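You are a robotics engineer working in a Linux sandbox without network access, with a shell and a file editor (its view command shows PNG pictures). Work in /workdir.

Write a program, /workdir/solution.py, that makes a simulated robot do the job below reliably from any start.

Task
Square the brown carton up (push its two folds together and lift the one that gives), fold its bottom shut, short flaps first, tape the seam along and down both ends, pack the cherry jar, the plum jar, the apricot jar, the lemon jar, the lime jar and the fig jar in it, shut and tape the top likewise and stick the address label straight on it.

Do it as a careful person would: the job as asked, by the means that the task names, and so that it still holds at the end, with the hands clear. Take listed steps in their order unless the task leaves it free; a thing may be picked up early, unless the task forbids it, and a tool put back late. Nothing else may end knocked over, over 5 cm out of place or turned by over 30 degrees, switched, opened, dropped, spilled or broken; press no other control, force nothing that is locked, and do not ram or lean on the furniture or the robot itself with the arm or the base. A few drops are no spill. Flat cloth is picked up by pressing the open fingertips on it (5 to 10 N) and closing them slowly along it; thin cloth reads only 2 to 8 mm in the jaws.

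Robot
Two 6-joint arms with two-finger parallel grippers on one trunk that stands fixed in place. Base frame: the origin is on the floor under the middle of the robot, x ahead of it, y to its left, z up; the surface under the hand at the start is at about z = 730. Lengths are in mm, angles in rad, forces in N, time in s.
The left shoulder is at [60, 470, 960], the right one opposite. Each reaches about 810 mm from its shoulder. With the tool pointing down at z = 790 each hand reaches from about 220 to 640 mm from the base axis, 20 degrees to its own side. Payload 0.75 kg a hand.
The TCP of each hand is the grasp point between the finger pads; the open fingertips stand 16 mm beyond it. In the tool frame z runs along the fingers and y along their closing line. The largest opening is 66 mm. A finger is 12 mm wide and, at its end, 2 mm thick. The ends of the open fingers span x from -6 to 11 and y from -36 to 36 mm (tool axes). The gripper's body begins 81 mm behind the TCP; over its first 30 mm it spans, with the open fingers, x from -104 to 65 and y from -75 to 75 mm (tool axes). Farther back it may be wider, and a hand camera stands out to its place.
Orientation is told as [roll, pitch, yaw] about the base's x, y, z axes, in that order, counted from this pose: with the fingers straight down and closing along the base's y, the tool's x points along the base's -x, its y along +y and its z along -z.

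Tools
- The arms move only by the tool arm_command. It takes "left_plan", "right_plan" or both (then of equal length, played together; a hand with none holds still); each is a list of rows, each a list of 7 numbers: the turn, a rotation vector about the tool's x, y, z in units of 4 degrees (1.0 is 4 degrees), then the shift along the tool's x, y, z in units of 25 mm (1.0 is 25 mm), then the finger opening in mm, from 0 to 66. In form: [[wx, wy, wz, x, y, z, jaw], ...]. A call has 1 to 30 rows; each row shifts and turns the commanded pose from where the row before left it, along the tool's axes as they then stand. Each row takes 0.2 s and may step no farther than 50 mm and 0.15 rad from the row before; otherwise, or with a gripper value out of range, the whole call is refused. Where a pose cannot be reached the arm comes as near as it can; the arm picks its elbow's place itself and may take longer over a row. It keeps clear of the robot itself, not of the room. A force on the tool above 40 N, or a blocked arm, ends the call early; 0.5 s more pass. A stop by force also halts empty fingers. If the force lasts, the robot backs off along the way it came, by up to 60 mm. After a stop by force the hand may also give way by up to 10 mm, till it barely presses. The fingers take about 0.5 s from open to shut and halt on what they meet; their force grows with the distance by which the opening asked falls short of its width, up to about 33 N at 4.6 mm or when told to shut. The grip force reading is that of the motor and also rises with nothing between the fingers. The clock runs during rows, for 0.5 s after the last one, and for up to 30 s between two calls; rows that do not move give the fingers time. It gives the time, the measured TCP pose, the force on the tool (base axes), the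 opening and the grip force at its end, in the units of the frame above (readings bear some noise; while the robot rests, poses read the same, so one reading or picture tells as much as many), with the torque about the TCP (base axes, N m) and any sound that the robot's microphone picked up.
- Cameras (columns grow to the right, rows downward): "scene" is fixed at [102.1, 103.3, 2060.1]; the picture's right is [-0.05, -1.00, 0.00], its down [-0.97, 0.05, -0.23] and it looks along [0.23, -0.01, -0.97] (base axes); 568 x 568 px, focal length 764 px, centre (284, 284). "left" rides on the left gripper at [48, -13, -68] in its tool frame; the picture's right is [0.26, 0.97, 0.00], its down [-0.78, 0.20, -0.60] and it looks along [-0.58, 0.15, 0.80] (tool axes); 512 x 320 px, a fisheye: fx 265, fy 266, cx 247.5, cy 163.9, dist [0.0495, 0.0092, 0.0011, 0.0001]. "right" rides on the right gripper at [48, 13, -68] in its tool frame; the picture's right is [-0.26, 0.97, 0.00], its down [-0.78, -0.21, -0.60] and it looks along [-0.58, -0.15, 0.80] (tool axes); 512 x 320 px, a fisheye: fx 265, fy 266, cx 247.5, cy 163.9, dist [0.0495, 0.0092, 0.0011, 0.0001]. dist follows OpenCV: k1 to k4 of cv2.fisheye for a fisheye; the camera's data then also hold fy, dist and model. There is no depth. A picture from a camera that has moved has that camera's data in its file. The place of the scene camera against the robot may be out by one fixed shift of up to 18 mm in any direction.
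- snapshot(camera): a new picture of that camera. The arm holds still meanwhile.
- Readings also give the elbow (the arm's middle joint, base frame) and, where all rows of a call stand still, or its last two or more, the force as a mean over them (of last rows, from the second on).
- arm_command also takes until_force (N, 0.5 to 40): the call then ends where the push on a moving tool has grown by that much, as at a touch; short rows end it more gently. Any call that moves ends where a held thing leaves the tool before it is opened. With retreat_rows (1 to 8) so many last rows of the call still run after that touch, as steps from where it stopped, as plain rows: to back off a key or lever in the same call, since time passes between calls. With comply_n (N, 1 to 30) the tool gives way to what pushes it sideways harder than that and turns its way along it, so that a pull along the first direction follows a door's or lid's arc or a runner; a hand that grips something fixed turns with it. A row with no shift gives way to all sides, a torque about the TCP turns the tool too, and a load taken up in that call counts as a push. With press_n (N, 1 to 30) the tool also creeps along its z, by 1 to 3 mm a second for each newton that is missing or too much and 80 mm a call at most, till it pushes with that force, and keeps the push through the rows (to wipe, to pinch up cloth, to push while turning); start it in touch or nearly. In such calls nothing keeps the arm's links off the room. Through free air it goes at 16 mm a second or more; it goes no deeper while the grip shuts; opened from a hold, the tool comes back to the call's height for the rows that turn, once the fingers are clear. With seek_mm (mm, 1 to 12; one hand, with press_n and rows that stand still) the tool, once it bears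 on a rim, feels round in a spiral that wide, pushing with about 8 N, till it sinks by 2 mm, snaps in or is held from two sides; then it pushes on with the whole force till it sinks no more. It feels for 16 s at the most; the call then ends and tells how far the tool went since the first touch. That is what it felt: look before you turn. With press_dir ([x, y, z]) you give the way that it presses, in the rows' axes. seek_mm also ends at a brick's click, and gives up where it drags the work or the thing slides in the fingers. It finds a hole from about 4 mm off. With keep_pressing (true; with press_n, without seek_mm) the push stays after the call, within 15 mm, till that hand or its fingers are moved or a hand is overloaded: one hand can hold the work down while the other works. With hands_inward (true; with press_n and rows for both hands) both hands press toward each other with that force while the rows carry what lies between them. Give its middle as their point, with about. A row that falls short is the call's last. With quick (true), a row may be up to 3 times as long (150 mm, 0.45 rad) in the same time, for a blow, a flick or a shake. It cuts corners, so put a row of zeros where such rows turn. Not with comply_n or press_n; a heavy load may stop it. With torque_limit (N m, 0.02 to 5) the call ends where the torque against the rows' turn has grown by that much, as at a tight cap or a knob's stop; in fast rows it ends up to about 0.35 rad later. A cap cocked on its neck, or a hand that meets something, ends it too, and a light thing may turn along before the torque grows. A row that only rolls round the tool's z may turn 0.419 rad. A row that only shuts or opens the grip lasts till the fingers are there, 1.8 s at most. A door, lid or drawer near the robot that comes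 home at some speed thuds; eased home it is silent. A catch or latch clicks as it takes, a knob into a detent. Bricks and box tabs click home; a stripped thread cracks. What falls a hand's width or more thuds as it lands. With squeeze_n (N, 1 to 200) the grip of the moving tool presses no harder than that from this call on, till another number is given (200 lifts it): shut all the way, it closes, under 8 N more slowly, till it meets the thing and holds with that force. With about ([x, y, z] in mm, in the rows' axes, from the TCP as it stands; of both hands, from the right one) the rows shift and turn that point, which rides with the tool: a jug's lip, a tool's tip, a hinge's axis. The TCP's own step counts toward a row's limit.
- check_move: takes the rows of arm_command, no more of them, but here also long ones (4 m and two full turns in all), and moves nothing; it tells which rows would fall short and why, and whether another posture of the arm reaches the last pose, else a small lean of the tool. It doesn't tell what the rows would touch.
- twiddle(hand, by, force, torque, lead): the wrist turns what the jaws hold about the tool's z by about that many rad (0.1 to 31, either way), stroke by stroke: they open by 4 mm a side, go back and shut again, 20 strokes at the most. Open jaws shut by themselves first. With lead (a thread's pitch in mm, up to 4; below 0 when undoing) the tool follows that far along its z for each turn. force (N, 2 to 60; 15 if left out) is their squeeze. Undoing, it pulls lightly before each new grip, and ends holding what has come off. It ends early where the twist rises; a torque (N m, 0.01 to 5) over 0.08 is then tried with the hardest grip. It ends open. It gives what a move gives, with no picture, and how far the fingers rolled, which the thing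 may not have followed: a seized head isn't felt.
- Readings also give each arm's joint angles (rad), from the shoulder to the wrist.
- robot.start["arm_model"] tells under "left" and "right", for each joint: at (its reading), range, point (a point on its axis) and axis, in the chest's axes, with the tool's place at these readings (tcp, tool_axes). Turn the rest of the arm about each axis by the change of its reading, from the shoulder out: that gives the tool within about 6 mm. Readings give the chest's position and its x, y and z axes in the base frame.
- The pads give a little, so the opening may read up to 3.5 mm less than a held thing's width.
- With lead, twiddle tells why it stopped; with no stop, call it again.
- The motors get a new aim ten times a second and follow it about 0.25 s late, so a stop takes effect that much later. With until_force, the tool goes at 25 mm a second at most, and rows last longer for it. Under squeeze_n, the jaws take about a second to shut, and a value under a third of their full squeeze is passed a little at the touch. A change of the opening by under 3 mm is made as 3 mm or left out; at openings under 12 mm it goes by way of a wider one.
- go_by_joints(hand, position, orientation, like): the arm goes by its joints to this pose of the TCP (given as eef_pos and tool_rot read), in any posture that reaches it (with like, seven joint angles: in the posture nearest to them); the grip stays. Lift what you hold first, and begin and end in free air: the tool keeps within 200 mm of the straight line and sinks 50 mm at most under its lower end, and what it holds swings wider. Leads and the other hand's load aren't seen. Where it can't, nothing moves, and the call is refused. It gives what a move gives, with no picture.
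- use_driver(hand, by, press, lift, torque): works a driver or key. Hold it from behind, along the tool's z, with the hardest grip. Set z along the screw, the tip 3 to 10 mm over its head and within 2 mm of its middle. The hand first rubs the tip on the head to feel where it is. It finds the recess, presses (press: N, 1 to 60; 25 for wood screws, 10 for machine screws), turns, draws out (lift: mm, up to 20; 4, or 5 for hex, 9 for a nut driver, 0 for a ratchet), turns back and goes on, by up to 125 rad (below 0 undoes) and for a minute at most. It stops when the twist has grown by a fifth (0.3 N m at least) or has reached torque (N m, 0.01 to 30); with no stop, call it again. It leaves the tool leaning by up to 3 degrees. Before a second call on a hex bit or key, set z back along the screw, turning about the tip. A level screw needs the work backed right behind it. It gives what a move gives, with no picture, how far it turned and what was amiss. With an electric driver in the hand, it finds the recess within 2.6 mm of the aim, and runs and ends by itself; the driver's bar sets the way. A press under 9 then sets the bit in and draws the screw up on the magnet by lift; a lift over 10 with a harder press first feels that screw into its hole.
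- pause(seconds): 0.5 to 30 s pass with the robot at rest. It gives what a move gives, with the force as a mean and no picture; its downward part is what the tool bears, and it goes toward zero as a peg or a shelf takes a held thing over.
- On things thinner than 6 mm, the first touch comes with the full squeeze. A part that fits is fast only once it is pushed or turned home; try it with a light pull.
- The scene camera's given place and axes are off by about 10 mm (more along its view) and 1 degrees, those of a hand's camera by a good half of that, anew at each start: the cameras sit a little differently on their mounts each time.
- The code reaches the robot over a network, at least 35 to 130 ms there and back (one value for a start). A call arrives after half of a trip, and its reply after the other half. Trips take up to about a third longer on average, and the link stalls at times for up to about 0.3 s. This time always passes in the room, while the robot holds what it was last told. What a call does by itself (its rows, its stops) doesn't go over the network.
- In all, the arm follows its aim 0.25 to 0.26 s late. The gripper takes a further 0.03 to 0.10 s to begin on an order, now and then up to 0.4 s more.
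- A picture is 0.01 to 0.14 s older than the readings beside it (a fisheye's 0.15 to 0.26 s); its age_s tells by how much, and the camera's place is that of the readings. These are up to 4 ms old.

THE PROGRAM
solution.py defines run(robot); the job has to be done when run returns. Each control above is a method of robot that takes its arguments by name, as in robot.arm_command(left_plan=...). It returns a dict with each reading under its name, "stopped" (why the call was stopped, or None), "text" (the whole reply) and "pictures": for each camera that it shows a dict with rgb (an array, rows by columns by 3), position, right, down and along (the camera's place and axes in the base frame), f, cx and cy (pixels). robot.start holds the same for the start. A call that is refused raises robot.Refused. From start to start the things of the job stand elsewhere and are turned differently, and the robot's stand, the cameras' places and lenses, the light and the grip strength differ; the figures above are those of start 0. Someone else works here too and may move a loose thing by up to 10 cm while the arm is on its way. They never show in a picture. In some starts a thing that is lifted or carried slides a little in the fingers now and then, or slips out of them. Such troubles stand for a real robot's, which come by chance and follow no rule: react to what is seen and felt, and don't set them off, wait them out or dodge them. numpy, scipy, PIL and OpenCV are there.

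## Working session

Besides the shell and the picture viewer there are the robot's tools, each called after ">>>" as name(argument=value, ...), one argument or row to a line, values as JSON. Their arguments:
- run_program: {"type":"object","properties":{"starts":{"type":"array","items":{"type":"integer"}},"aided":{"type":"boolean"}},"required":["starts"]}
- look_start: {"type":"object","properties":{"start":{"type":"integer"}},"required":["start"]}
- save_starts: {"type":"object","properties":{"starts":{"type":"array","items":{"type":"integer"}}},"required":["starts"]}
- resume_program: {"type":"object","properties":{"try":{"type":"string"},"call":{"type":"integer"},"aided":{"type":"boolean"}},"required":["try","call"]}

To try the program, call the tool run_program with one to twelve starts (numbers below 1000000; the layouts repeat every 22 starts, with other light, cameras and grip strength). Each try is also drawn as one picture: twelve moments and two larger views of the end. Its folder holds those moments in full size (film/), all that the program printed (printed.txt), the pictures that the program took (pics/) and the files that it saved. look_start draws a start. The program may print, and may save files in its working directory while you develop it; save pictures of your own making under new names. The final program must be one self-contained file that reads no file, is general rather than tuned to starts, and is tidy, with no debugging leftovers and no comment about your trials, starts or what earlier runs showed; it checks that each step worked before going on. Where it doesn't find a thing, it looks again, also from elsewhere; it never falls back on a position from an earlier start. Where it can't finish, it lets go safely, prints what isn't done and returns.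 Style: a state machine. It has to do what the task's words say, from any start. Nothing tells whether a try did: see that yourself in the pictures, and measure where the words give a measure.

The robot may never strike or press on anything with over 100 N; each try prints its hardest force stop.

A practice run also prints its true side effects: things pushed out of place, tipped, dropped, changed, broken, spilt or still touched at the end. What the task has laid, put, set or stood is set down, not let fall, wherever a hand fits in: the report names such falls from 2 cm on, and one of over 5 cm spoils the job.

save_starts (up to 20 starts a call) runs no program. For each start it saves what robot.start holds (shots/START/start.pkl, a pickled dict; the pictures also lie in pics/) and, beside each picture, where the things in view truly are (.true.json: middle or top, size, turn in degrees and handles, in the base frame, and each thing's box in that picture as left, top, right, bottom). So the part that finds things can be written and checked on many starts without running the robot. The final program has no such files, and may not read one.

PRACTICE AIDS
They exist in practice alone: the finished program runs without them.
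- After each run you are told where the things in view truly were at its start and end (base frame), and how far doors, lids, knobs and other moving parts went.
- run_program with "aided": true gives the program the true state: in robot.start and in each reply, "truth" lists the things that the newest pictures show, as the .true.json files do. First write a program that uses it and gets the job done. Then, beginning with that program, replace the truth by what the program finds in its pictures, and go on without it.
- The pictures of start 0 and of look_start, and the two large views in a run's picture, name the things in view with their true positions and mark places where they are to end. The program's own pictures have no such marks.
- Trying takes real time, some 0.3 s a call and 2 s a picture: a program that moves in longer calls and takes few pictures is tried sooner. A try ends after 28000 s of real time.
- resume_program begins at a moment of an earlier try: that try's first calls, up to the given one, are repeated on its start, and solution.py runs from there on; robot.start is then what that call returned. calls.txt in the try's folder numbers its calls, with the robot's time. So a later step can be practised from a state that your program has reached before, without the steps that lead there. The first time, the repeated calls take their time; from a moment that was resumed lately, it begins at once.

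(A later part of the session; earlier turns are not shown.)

View /workdir/v/a.png

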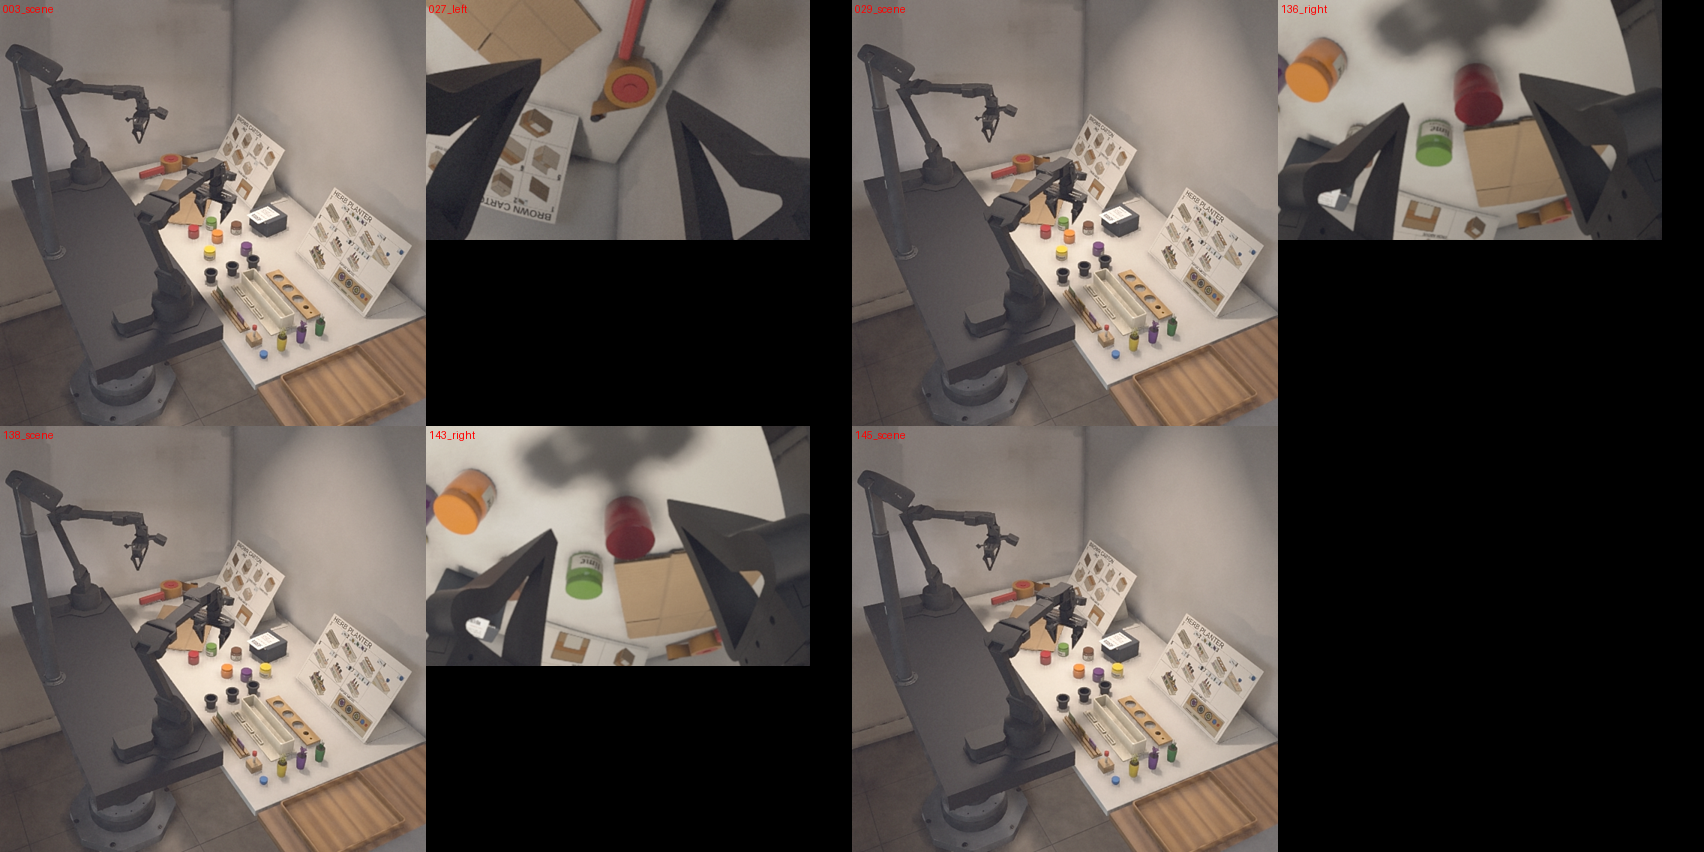

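```bash
cd /workdir; wc -l src/*.py dev/*.py; cat src/a_core.py
```

```text
   456 src/a_core.py
   183 src/b_jars.py
    79 src/c_fit.py
   181 src/c_travel.py
   159 src/d_carton.py
   101 src/e_gun.py
    72 src/e_label.py
   894 src/f_job.py
    71 dev/box.py
    45 dev/calfit.py
     7 dev/crop.py
    23 dev/dbg.py
    45 dev/design.py
    42 dev/dry.py
    28 dev/dry_stubs.py
    20 dev/e1.py
    29 dev/e10.py
    16 dev/e11.py
    16 dev/e12.py
    31 dev/e13.py
    25 dev/e14.py
    15 dev/e15.py
    13 dev/e16.py
    22 dev/e17.py
    17 dev/e18.py
    26 dev/e19.py
    19 dev/e2.py
    30 dev/e20.py
    33 dev/e21.py
    25 dev/e22.py
    16 dev/e23.py
    21 dev/e24.py
    22 dev/e25.py
    23 dev/e26.py
    19 dev/e3.py
    11 dev/e4.py
    18 dev/e5.py
    18 dev/e6.py
    16 dev/e7.py
     6 dev/e8.py
    24 dev/e9.py
    24 dev/env.py
    10 dev/f1.py
    26 dev/f2.py
    14 dev/fric.py
    11 dev/g1.py
    36 dev/g2.py
    13 dev/g3.py
    17 dev/g4.py
    16 dev/g5.py
    18 dev/g6.py
     7 dev/g7.py
     8 dev/g8.py
    29 dev/gun.py
   164 dev/harness.py
    21 dev/layouts.py
   179 dev/lib.py
    13 dev/mk.py
    27 dev/q1.py
     6 dev/q2.py
    25 dev/s1.py
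    22 dev/s2.py
    15 dev/s3.py
    14 dev/s4.py
    11 dev/s5.py
    12 dev/s6.py
     9 dev/s7.py
    17 dev/s8.py
    10 dev/s9.py
    37 dev/scan.py
    15 dev/sheet.py
    12 dev/show.py
    15 dev/stiff.py
     5 dev/t_a.py
    15 dev/t_cal.py
    11 dev/t_cal2.py
    15 dev/t_fing.py
    16 dev/t_fit.py
    22 dev/t_flip.py
     8 dev/t_gun.py
    11 dev/t_gun2.py
     8 dev/t_label.py
    21 dev/t_lids.py
    21 dev/t_mod.py
    49 dev/t_pack.py
    13 dev/t_plan.py
    25 dev/tools.py
    15 dev/x1.py
    10 dev/x10.py
    36 dev/x11.py
    16 dev/x2.py
    18 dev/x3.py
    18 dev/x4.py
     4 dev/x5.py
    22 dev/x6.py
     8 dev/x7.py
     5 dev/x8.py
    10 dev/x9.py
  4172 total
"""Set up a flat carton, tape its bottom, pack six jars, tape its top and label it.

Lengths are in mm and in the base frame; poses are 4 x 4 matrices.
"""
import math
from collections import Counter
from functools import cached_property

import cv2
import numpy as np
from scipy.optimize import least_squares

# ---------------------------------------------------------------- geometry

TABLE = 730.0
X, Y, Z = np.eye(3)
DOWN = np.diag([-1.0, 1.0, -1.0])
SIDE = {'left': 1.0, 'right': -1.0}
NO_PUSH = np.zeros(3)


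def vec(*values):
    return np.array(values, float)


def unit(v):
    return np.asarray(v, float) / np.linalg.norm(v)


def cross(a, b):
    return vec(a[1] * b[2] - a[2] * b[1], a[2] * b[0] - a[0] * b[2], a[0] * b[1] - a[1] * b[0])


def sin(deg):
    return math.sin(math.radians(deg))


def cos(deg):
    return math.cos(math.radians(deg))


def wrap(deg, period=360.0):
    return (deg + period / 2) % period - period / 2


def heading(v):
    return math.degrees(math.atan2(v[1], v[0]))


def level(deg):
    return vec(cos(deg), sin(deg), 0)


def spin(w):
    """The rotation matrix of a rotation vector."""
    return cv2.Rodrigues(np.array(w, float))[0]


def turn(axis, deg):
    return spin(unit(axis) * math.radians(deg))


def rotvec(R):
    w = vec(R[2, 1] - R[1, 2], R[0, 2] - R[2, 0], R[1, 0] - R[0, 1]) / 2
    s, c = np.linalg.norm(w), (np.trace(R) - 1) / 2
    if s < 1e-6:
        return w if c > 0 else cv2.Rodrigues(np.array(R))[0].ravel()
    return w * math.atan2(s, c) / s


def pose(p, R=np.eye(3)):
    T = np.eye(4)
    T[:3, :3], T[:3, 3] = R, p
    return T


def inv(T):
    return pose(-T[:3, :3].T @ T[:3, 3], T[:3, :3].T)


def apply(T, p):
    return np.asarray(p, float) @ T[:3, :3].T + T[:3, 3]


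def shifted(T, d):
    return pose(T[:3, 3] + d, T[:3, :3])


def backed(T, mm):
    """The tool pose drawn back along its fingers."""
    return shifted(T, -mm * T[:3, 2])


def about(p, axis, deg):
    R = turn(axis, deg)
    return pose(np.asarray(p) - R @ p, R)


def aim(z, y):
    """Tool axes with the fingers along z, closing as nearly as may be along y."""
    z = unit(z)
    y = unit(np.asarray(y, float) - z * np.dot(y, z))
    return np.column_stack([cross(y, z), y, z])


def leaning(d, deg):
    """The direction that leans from straight down toward the level direction d."""
    return unit(d) * sin(deg) - Z * cos(deg)


def tip(p, R):
    """The tool pose that has its fingertips at p."""
    return pose(np.asarray(p, float) - 16 * R[:, 2], R)


def blend(A, B, t):
    return pose(A[:3, 3] + t * (B[:3, 3] - A[:3, 3]), A[:3, :3] @ spin(t * rotvec(A[:3, :3].T @ B[:3, :3])))


def apart(A, B):
    """Distance and angle (degrees) between two poses."""
    return np.linalg.norm(A[:3, 3] - B[:3, 3]), math.degrees(np.linalg.norm(rotvec(A[:3, :3].T @ B[:3, :3])))


def steps(A, B, mm, deg):
    distance, angle = apart(A, B)
    return max(1, math.ceil(max(distance / mm, angle / deg) - 1e-6))


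def between(A, B, n):
    return [blend(A, B, (i + 1) / n) for i in range(n)]


class Trouble(Exception):
    """A step did not work out."""


# ---------------------------------------------------------------- kinematics

RANGE = np.array([[-3.054, 3.054], [-1.815, 1.221], [0.35, 3.106], [-3.054, 3.054], [-1.832, 2.199], [-3.054, 3.054]])
UPPER_ARM, FOREARM, HAND, ELBOW_BEND = 305.94, 300.0, 200.0, 0.1974
PLAY = np.radians([0.22, 1.05, 0.52, 0.17, 0.26, 0.24])  # friction lets a joint trail its aim by this much
SAG = np.radians([0, 0.3, 0.1, 0, 0, 0])
STIFFNESS = vec(200, 185, 400, 65, 250, 30)  # N m / rad


def shoulder(side):
    return vec(60, 470 * SIDE[side], 960)


def roll_z(a):
    c, s = math.cos(a), math.sin(a)
    return np.array([[c, -s, 0], [s, c, 0], [0, 0, 1]])


def pitch_y(a):
    c, s = math.cos(a), math.sin(a)
    return np.array([[c, 0, s], [0, 1, 0], [-s, 0, c]])


def chain(side, q):
    """The tool pose, and a point and the direction of each joint's axis."""
    s, base = -SIDE[side], shoulder(side)
    waist = roll_z(s * q[0])
    elbow = base + waist @ pitch_y(q[1] + ELBOW_BEND)[:, 2] * UPPER_ARM
    fore = waist @ pitch_y(q[1] + q[2]) @ roll_z(s * q[3])
    wrist = elbow + fore[:, 2] * FOREARM
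    R = fore @ pitch_y(q[4]) @ roll_z(s * q[5])
    axes = [s * Z, waist[:, 1], waist[:, 1], s * fore[:, 2], fore[:, 1], s * R[:, 2]]
    return pose(wrist + R[:, 2] * HAND, R), np.array([base, base, elbow, wrist, wrist, wrist]), np.array(axes)


def forward(side, q):
    return chain(side, q)[0]


def jacobian(side, q):
    """How the TCP shifts (m) and turns with each joint."""
    T, points, axes = chain(side, q)
    return np.vstack([np.cross(axes, T[:3, 3] - points).T / 1000, axes.T])


def postures(side, T):
    """The two sets of joint angles that give the pose; none if it is too far."""
    s = -SIDE[side]
    w = T[:3, 3] - HAND * T[:3, 2] - shoulder(side)
    d = np.linalg.norm(w)
    if not 20 < d < UPPER_ARM + FOREARM - 0.01:
        return []
    waist = math.atan2(w[1], w[0])
    lift = math.atan2(math.hypot(w[0], w[1]), w[2]) - math.acos((UPPER_ARM ** 2 + d ** 2 - FOREARM ** 2) / (2 * UPPER_ARM * d))
    bend = math.pi - math.acos((UPPER_ARM ** 2 + FOREARM ** 2 - d ** 2) / (2 * UPPER_ARM * FOREARM))
    M = (roll_z(waist) @ pitch_y(lift + bend)).T @ T[:3, :3]
    return [vec(s * waist, lift - ELBOW_BEND, bend + ELBOW_BEND, s * math.atan2(k * M[1, 2], k * M[0, 2]),
                k * math.acos(min(1, max(-1, M[2, 2]))), s * math.atan2(k * M[2, 1], -k * M[2, 0])) for k in (1, -1)]


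def nearest_posture(side, T, q):
    options = postures(side, T)
    for option in options:
        option[[3, 5]] += 2 * math.pi * np.round((q - option)[[3, 5]] / (2 * math.pi))
    return min(options, key=lambda option: np.abs(option - q).sum(), default=None)


def wrist_bend(a, b):
    """On the step between two postures: the least bend of the wrist, and how much the hand swings about it."""
    first, last = (q[4] * vec(math.cos(q[3]), math.sin(q[3])) for q in (a, b))
    swing = last - first
    return np.linalg.norm(first + swing * np.clip(-first @ swing / (swing @ swing + 1e-12), 0, 1)), np.linalg.norm(swing)


def hasty(a, b):
    """Whether the step between two postures is too long for one row; a nearly straight wrist needs very short ones."""
    bend, swing = wrist_bend(a, b)
    return np.abs(a - b).max() > 0.3 or bend < 0.13 and swing > 0.015


def margin(side, q):
    """Room (rad) to the joints' ends and, in like measure, before the left elbow swings out to the room's wall."""
    if q is None:
        return -1.0
    outward = -math.sin(q[0]) * math.sin(q[1] + ELBOW_BEND) * UPPER_ARM if side == 'left' and q[0] > 0 else 0
    return min(np.min(q - RANGE[:, 0]), np.min(RANGE[:, 1] - q), (60 - outward) / 100)


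# ---------------------------------------------------------------- pictures

def _mount(position, right, down):
    z = unit(cross(right, down))
    return pose(position, aim(z, down))


MOUNT = {'left': _mount([47.6, -12.6, -67.3], [0.26, 0.97, 0], [-0.78, 0.2, -0.6]),
         'right': _mount([47.6, 12.6, -68.9], [-0.26, 0.97, 0], [-0.78, -0.21, -0.6])}


def viewpoint(side, target, direction, distance, right):
    """The tool pose from which the hand's camera looks at the target."""
    z = unit(direction)
    return pose(np.asarray(target) - distance * z, aim(z, cross(z, right))) @ inv(MOUNT[side])


class Picture:
    def __init__(self, camera, data):
        self.camera, self.rgb = camera, np.ascontiguousarray(data['rgb'], np.uint8)
        self.fisheye = data.get('model') == 'fisheye'
        self.T = self.told = pose(data['position'], aim(data['along'], data['down']))
        self.focal, self.centre = vec(data['f'], data.get('fy', data['f'])), vec(data['cx'], data['cy'])
        self.dist = np.asarray(data.get('dist', [0] * 4), float)

    def project(self, points, T=None):
        T = self.T if T is None else T
        p = (np.asarray(points, float) - T[:3, 3]) @ T[:3, :3]
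        if not self.fisheye:
            return self.centre + self.focal * p[..., :2] / np.maximum(p[..., 2:], 1.0)
        r = np.maximum(np.hypot(p[..., 0], p[..., 1]), 1e-9)
        angle = np.arctan2(r, p[..., 2])
        return self.centre + self.focal * p[..., :2] * (angle * np.polyval([*self.dist[::-1], 1], angle ** 2) / r)[..., None]

    def shows(self, pixels, border=2):
        return np.all((pixels >= border) & (pixels <= np.array(self.rgb.shape[1::-1]) - 1 - border), axis=-1)


def sample(image, pixels, border=cv2.BORDER_REPLICATE):
    """An image's values at a two-dimensional array of pixel places."""
    return cv2.remap(image, *np.moveaxis(np.float32(pixels), -1, 0).copy(), cv2.INTER_LINEAR, borderMode=border)


# ---------------------------------------------------------------- the arms

class Arm:
    """What is known of one arm. Its angles are the true ones: the readings plus an offset."""

    def __init__(self, side, reading):
        self.side, self.offset, self.mount = side, np.zeros(6), np.eye(4)
        self.jaw = reading[side + '_finger_gap']
        self.read(reading)
        self.restart()

    def read(self, reading):
        roll, pitch, yaw = reading[self.side + '_tool_rot']
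        self.told = pose(reading[self.side + '_eef_pos'], roll_z(yaw) @ pitch_y(pitch) @ spin(X * roll) @ DOWN)
        self.angles = np.delete(reading[self.side + '_joint angles'], 2)
        self.gap, self.force = reading[self.side + '_finger_gap'], vec(*reading[self.side + '_force'])

    def restart(self):
        """Take the present pose as the commanded one."""
        self.sent, self.goal = self.told, self.q
        self.way, self.trim, self.push, self.bearing = np.zeros(6), np.zeros(6), np.zeros(3), np.zeros(3)

    @property
    def q(self):
        return self.angles + self.offset

    @property
    def at(self):
        return self.corrected(self.told, self.angles)

    @property
    def aimed(self):
        return forward(self.side, self.goal)

    def corrected(self, told, angles):
        return told @ inv(forward(self.side, angles)) @ forward(self.side, angles + self.offset)

    def follow_wrist(self):
        """A wrist that came near straight may have gone on bent the other way."""
        if np.abs(self.goal - self.q).max() > 1.5:
            self.goal, self.trim = nearest_posture(self.side, self.aimed, self.q), np.zeros(6)

    def note_way(self, change):
        self.way = np.clip(self.way + change / np.maximum(0.004, PLAY / 4), -1, 1)

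    def command_for(self, q, push):
        """The pose to send so that the joints come to q and the tool's bearing point pushes with that force."""
        self.note_way(q - self.goal)
        self.goal = q
        lever = forward(self.side, q)[:3, :3] @ self.bearing / 1000
        strain = jacobian(self.side, q).T @ np.append(push, cross(lever, push)) / STIFFNESS
        return forward(self.side, q - self.offset + self.trim + PLAY * self.way - SAG + strain)


class Rig:
    """Moves the two arms to true poses, and takes pictures with true camera places."""

    def __init__(self, robot):
        self.robot, self.reading = robot, robot.start
        self.arms = {side: Arm(side, robot.start) for side in SIDE}
        self.scene_shift = np.eye(4)
        self.heard, self.still = Counter(), True

    def __getitem__(self, side):
        return self.arms[side]

    def call(self, name, **arguments):
        try:
            self.reading = getattr(self.robot, name)(**arguments)
        except self.robot.Refused as refusal:
            raise Trouble(f'{name} was refused: {refusal}') from refusal
        self.still = name == 'pause' or self.still and name == 'snapshot'
        if 'left_eef_pos' in self.reading:
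            for arm in self.arms.values():
                arm.read(self.reading)
        self.heard.update({sound for sound in ('rip', 'snap') for line in self.reading['text'].split('\n')
                           if line.startswith('heard') and sound in line})
        return self.reading

    def picture(self, camera):
        if not self.still and camera != 'scene':
            self.call('pause', seconds=0.5)
        picture = Picture(camera, self.call('snapshot', camera=camera)['pictures'][camera])
        picture.angles = None if camera == 'scene' else self[camera].angles
        self.place(picture)
        return picture

    def place(self, picture):
        if picture.camera == 'scene':
            picture.T = picture.told @ self.scene_shift
        else:
            arm = self[picture.camera]
            picture.T = forward(arm.side, picture.angles + arm.offset) @ MOUNT[arm.side] @ arm.mount

    def move(self, mm=40.0, deg=7.0, jaw=None, push=None, hold=0, **paths):
        """Take one hand or both in straight lines through poses, at mm and deg a row at the most."""
        paths = {side: [path] if isinstance(path, np.ndarray) else list(path) for side, path in paths.items()}
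        legs = max(map(len, paths.values()))
        poses = {side: [self[side].aimed] for side in paths}
        for leg in range(legs):
            ends = {side: path[min(leg, len(path) - 1)] for side, path in paths.items()}
            n = max(steps(poses[side][-1], ends[side], mm, deg) for side in paths)
            for side in paths:
                poses[side] += between(poses[side][-1], ends[side], n)
        tracks, row = {side: [self[side].goal] for side in paths}, 1
        while row < len(poses[side]):
            ahead = {side: nearest_posture(side, poses[side][row], tracks[side][-1]) for side in paths}
            for side, q in ahead.items():
                if q is None or margin(side, q - self[side].offset) < 0.02:
                    raise Trouble(f'the {side} hand cannot reach {np.round(poses[side][row][:3, 3])}')
            if any(hasty(tracks[side][-1], q) and steps(*poses[side][row - 1:row + 1], 1, 0.3) > 1 for side, q in ahead.items()):
                for P in poses.values():
                    P.insert(row, blend(P[row - 1], P[row], 0.5))
                continue
            tracks, row = {side: tracks[side] + [q] for side, q in ahead.items()}, row + 1
        self.play({side: track[1:] for side, track in tracks.items()}, jaw, push, hold)

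    def play(self, tracks, jaw=None, push=None, hold=0):
        """Send equally long lists of postures; the push changes evenly on the way."""
        poses = {side: [self[side].sent] for side in tracks}
        pushes = {side: (self[side].push, self.pick(push, side, self[side].push)) for side in tracks}
        count = len(next(iter(tracks.values())))
        for i in range(count):
            ends = {side: self[side].command_for(tracks[side][i], old + (new - old) * (i + 1) / count)
                    for side, (old, new) in pushes.items()}
            n = max(steps(poses[side][-1], ends[side], 49, 8.5) for side in tracks)
            for side in tracks:
                poses[side] += between(poses[side][-1], ends[side], n)
        rows = {}
        for side, P in poses.items():
            arm = self[side]
            arm.sent, arm.push, arm.jaw = P[-1], pushes[side][1], self.pick(jaw, side, arm.jaw)
            shifts = [inv(A) @ B for A, B in zip(P, P[1:])] + [np.eye(4)] * hold
            rows[side] = [[*(np.degrees(rotvec(D[:3, :3])) / 4).tolist(), *(D[:3, 3] / 25).tolist(), float(arm.jaw)] for D in shifts]
        for first in range(0, len(next(iter(rows.values()))), 30):
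            reply = self.call('arm_command', **{side + '_plan': plan[first:first + 30] for side, plan in rows.items()})
            if reply['stopped'] or 'short by' in reply['text']:
                for side in tracks:
                    self[side].restart()
                raise Trouble(f"a move was cut short: {reply['stopped'] or 'out of reach'}")
        for side in tracks:
            self[side].follow_wrist()

    @staticmethod
    def pick(value, side, default):
        value = value.get(side) if isinstance(value, dict) else value
        return default if value is None else value

    def grip(self, side, jaw, hold=0):
        self.play({side: [self[side].goal]}, jaw, None, hold)

    def settle(self, *sides, within=1.5):
        """In free air, trim the commands till the hands are where they are meant to be."""
        for _ in range(3):
            off = [side for side in sides if apart(self[side].at, self[side].aimed)[0] > within]
            if not off:
                return
            for side in off:
                arm = self[side]
                wanted, now = arm.aimed, arm.at
                miss = np.append((wanted - now)[:3, 3] / 1000, rotvec(wanted[:3, :3] @ now[:3, :3].T))
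                error = np.clip(np.linalg.lstsq(jacobian(side, arm.goal), miss, rcond=0.03)[0], -0.05, 0.05)
                error[np.abs(error) < 0.0015] = 0
                arm.trim = arm.trim + error
                arm.way = np.where(error == 0, arm.way, np.sign(error))
            self.play({side: [self[side].goal] for side in off})

    def touch_down(self, *sides, reach=7):
        """Creep on downward, in steps, till each hand sinks no more. Gives how far below its present aim each one rests."""
        start, met = {side: self[side].aimed[2, 3] for side in sides}, {}
        for _ in range(reach):
            before = {side: self[side].at[2, 3] for side in sides if side not in met}
            self.move(**{side: shifted(self[side].aimed, -3 * Z) for side in before}, hold=1)
            for side, height in before.items():
                now = self[side].at[2, 3]
                if height - now < 1.2 and now - self[side].aimed[2, 3] > 2:
                    met[side] = start[side] - now
            if len(met) == len(sides):
                return [met[side] for side in sides]
        raise Trouble('nothing was felt under the hand')

    def go_by_joints(self, side, q):
        arm = self[side]
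        T = forward(side, q - arm.offset)
        R = T[:3, :3] @ DOWN
        self.call('go_by_joints', hand=side, position=T[:3, 3].tolist(), like=np.insert(q - arm.offset, 2, 0).tolist(),
                  orientation=[math.atan2(R[2, 1], R[2, 2]), -math.asin(np.clip(R[2, 0], -1, 1)), math.atan2(R[1, 0], R[0, 0])])
        arm.restart()
```

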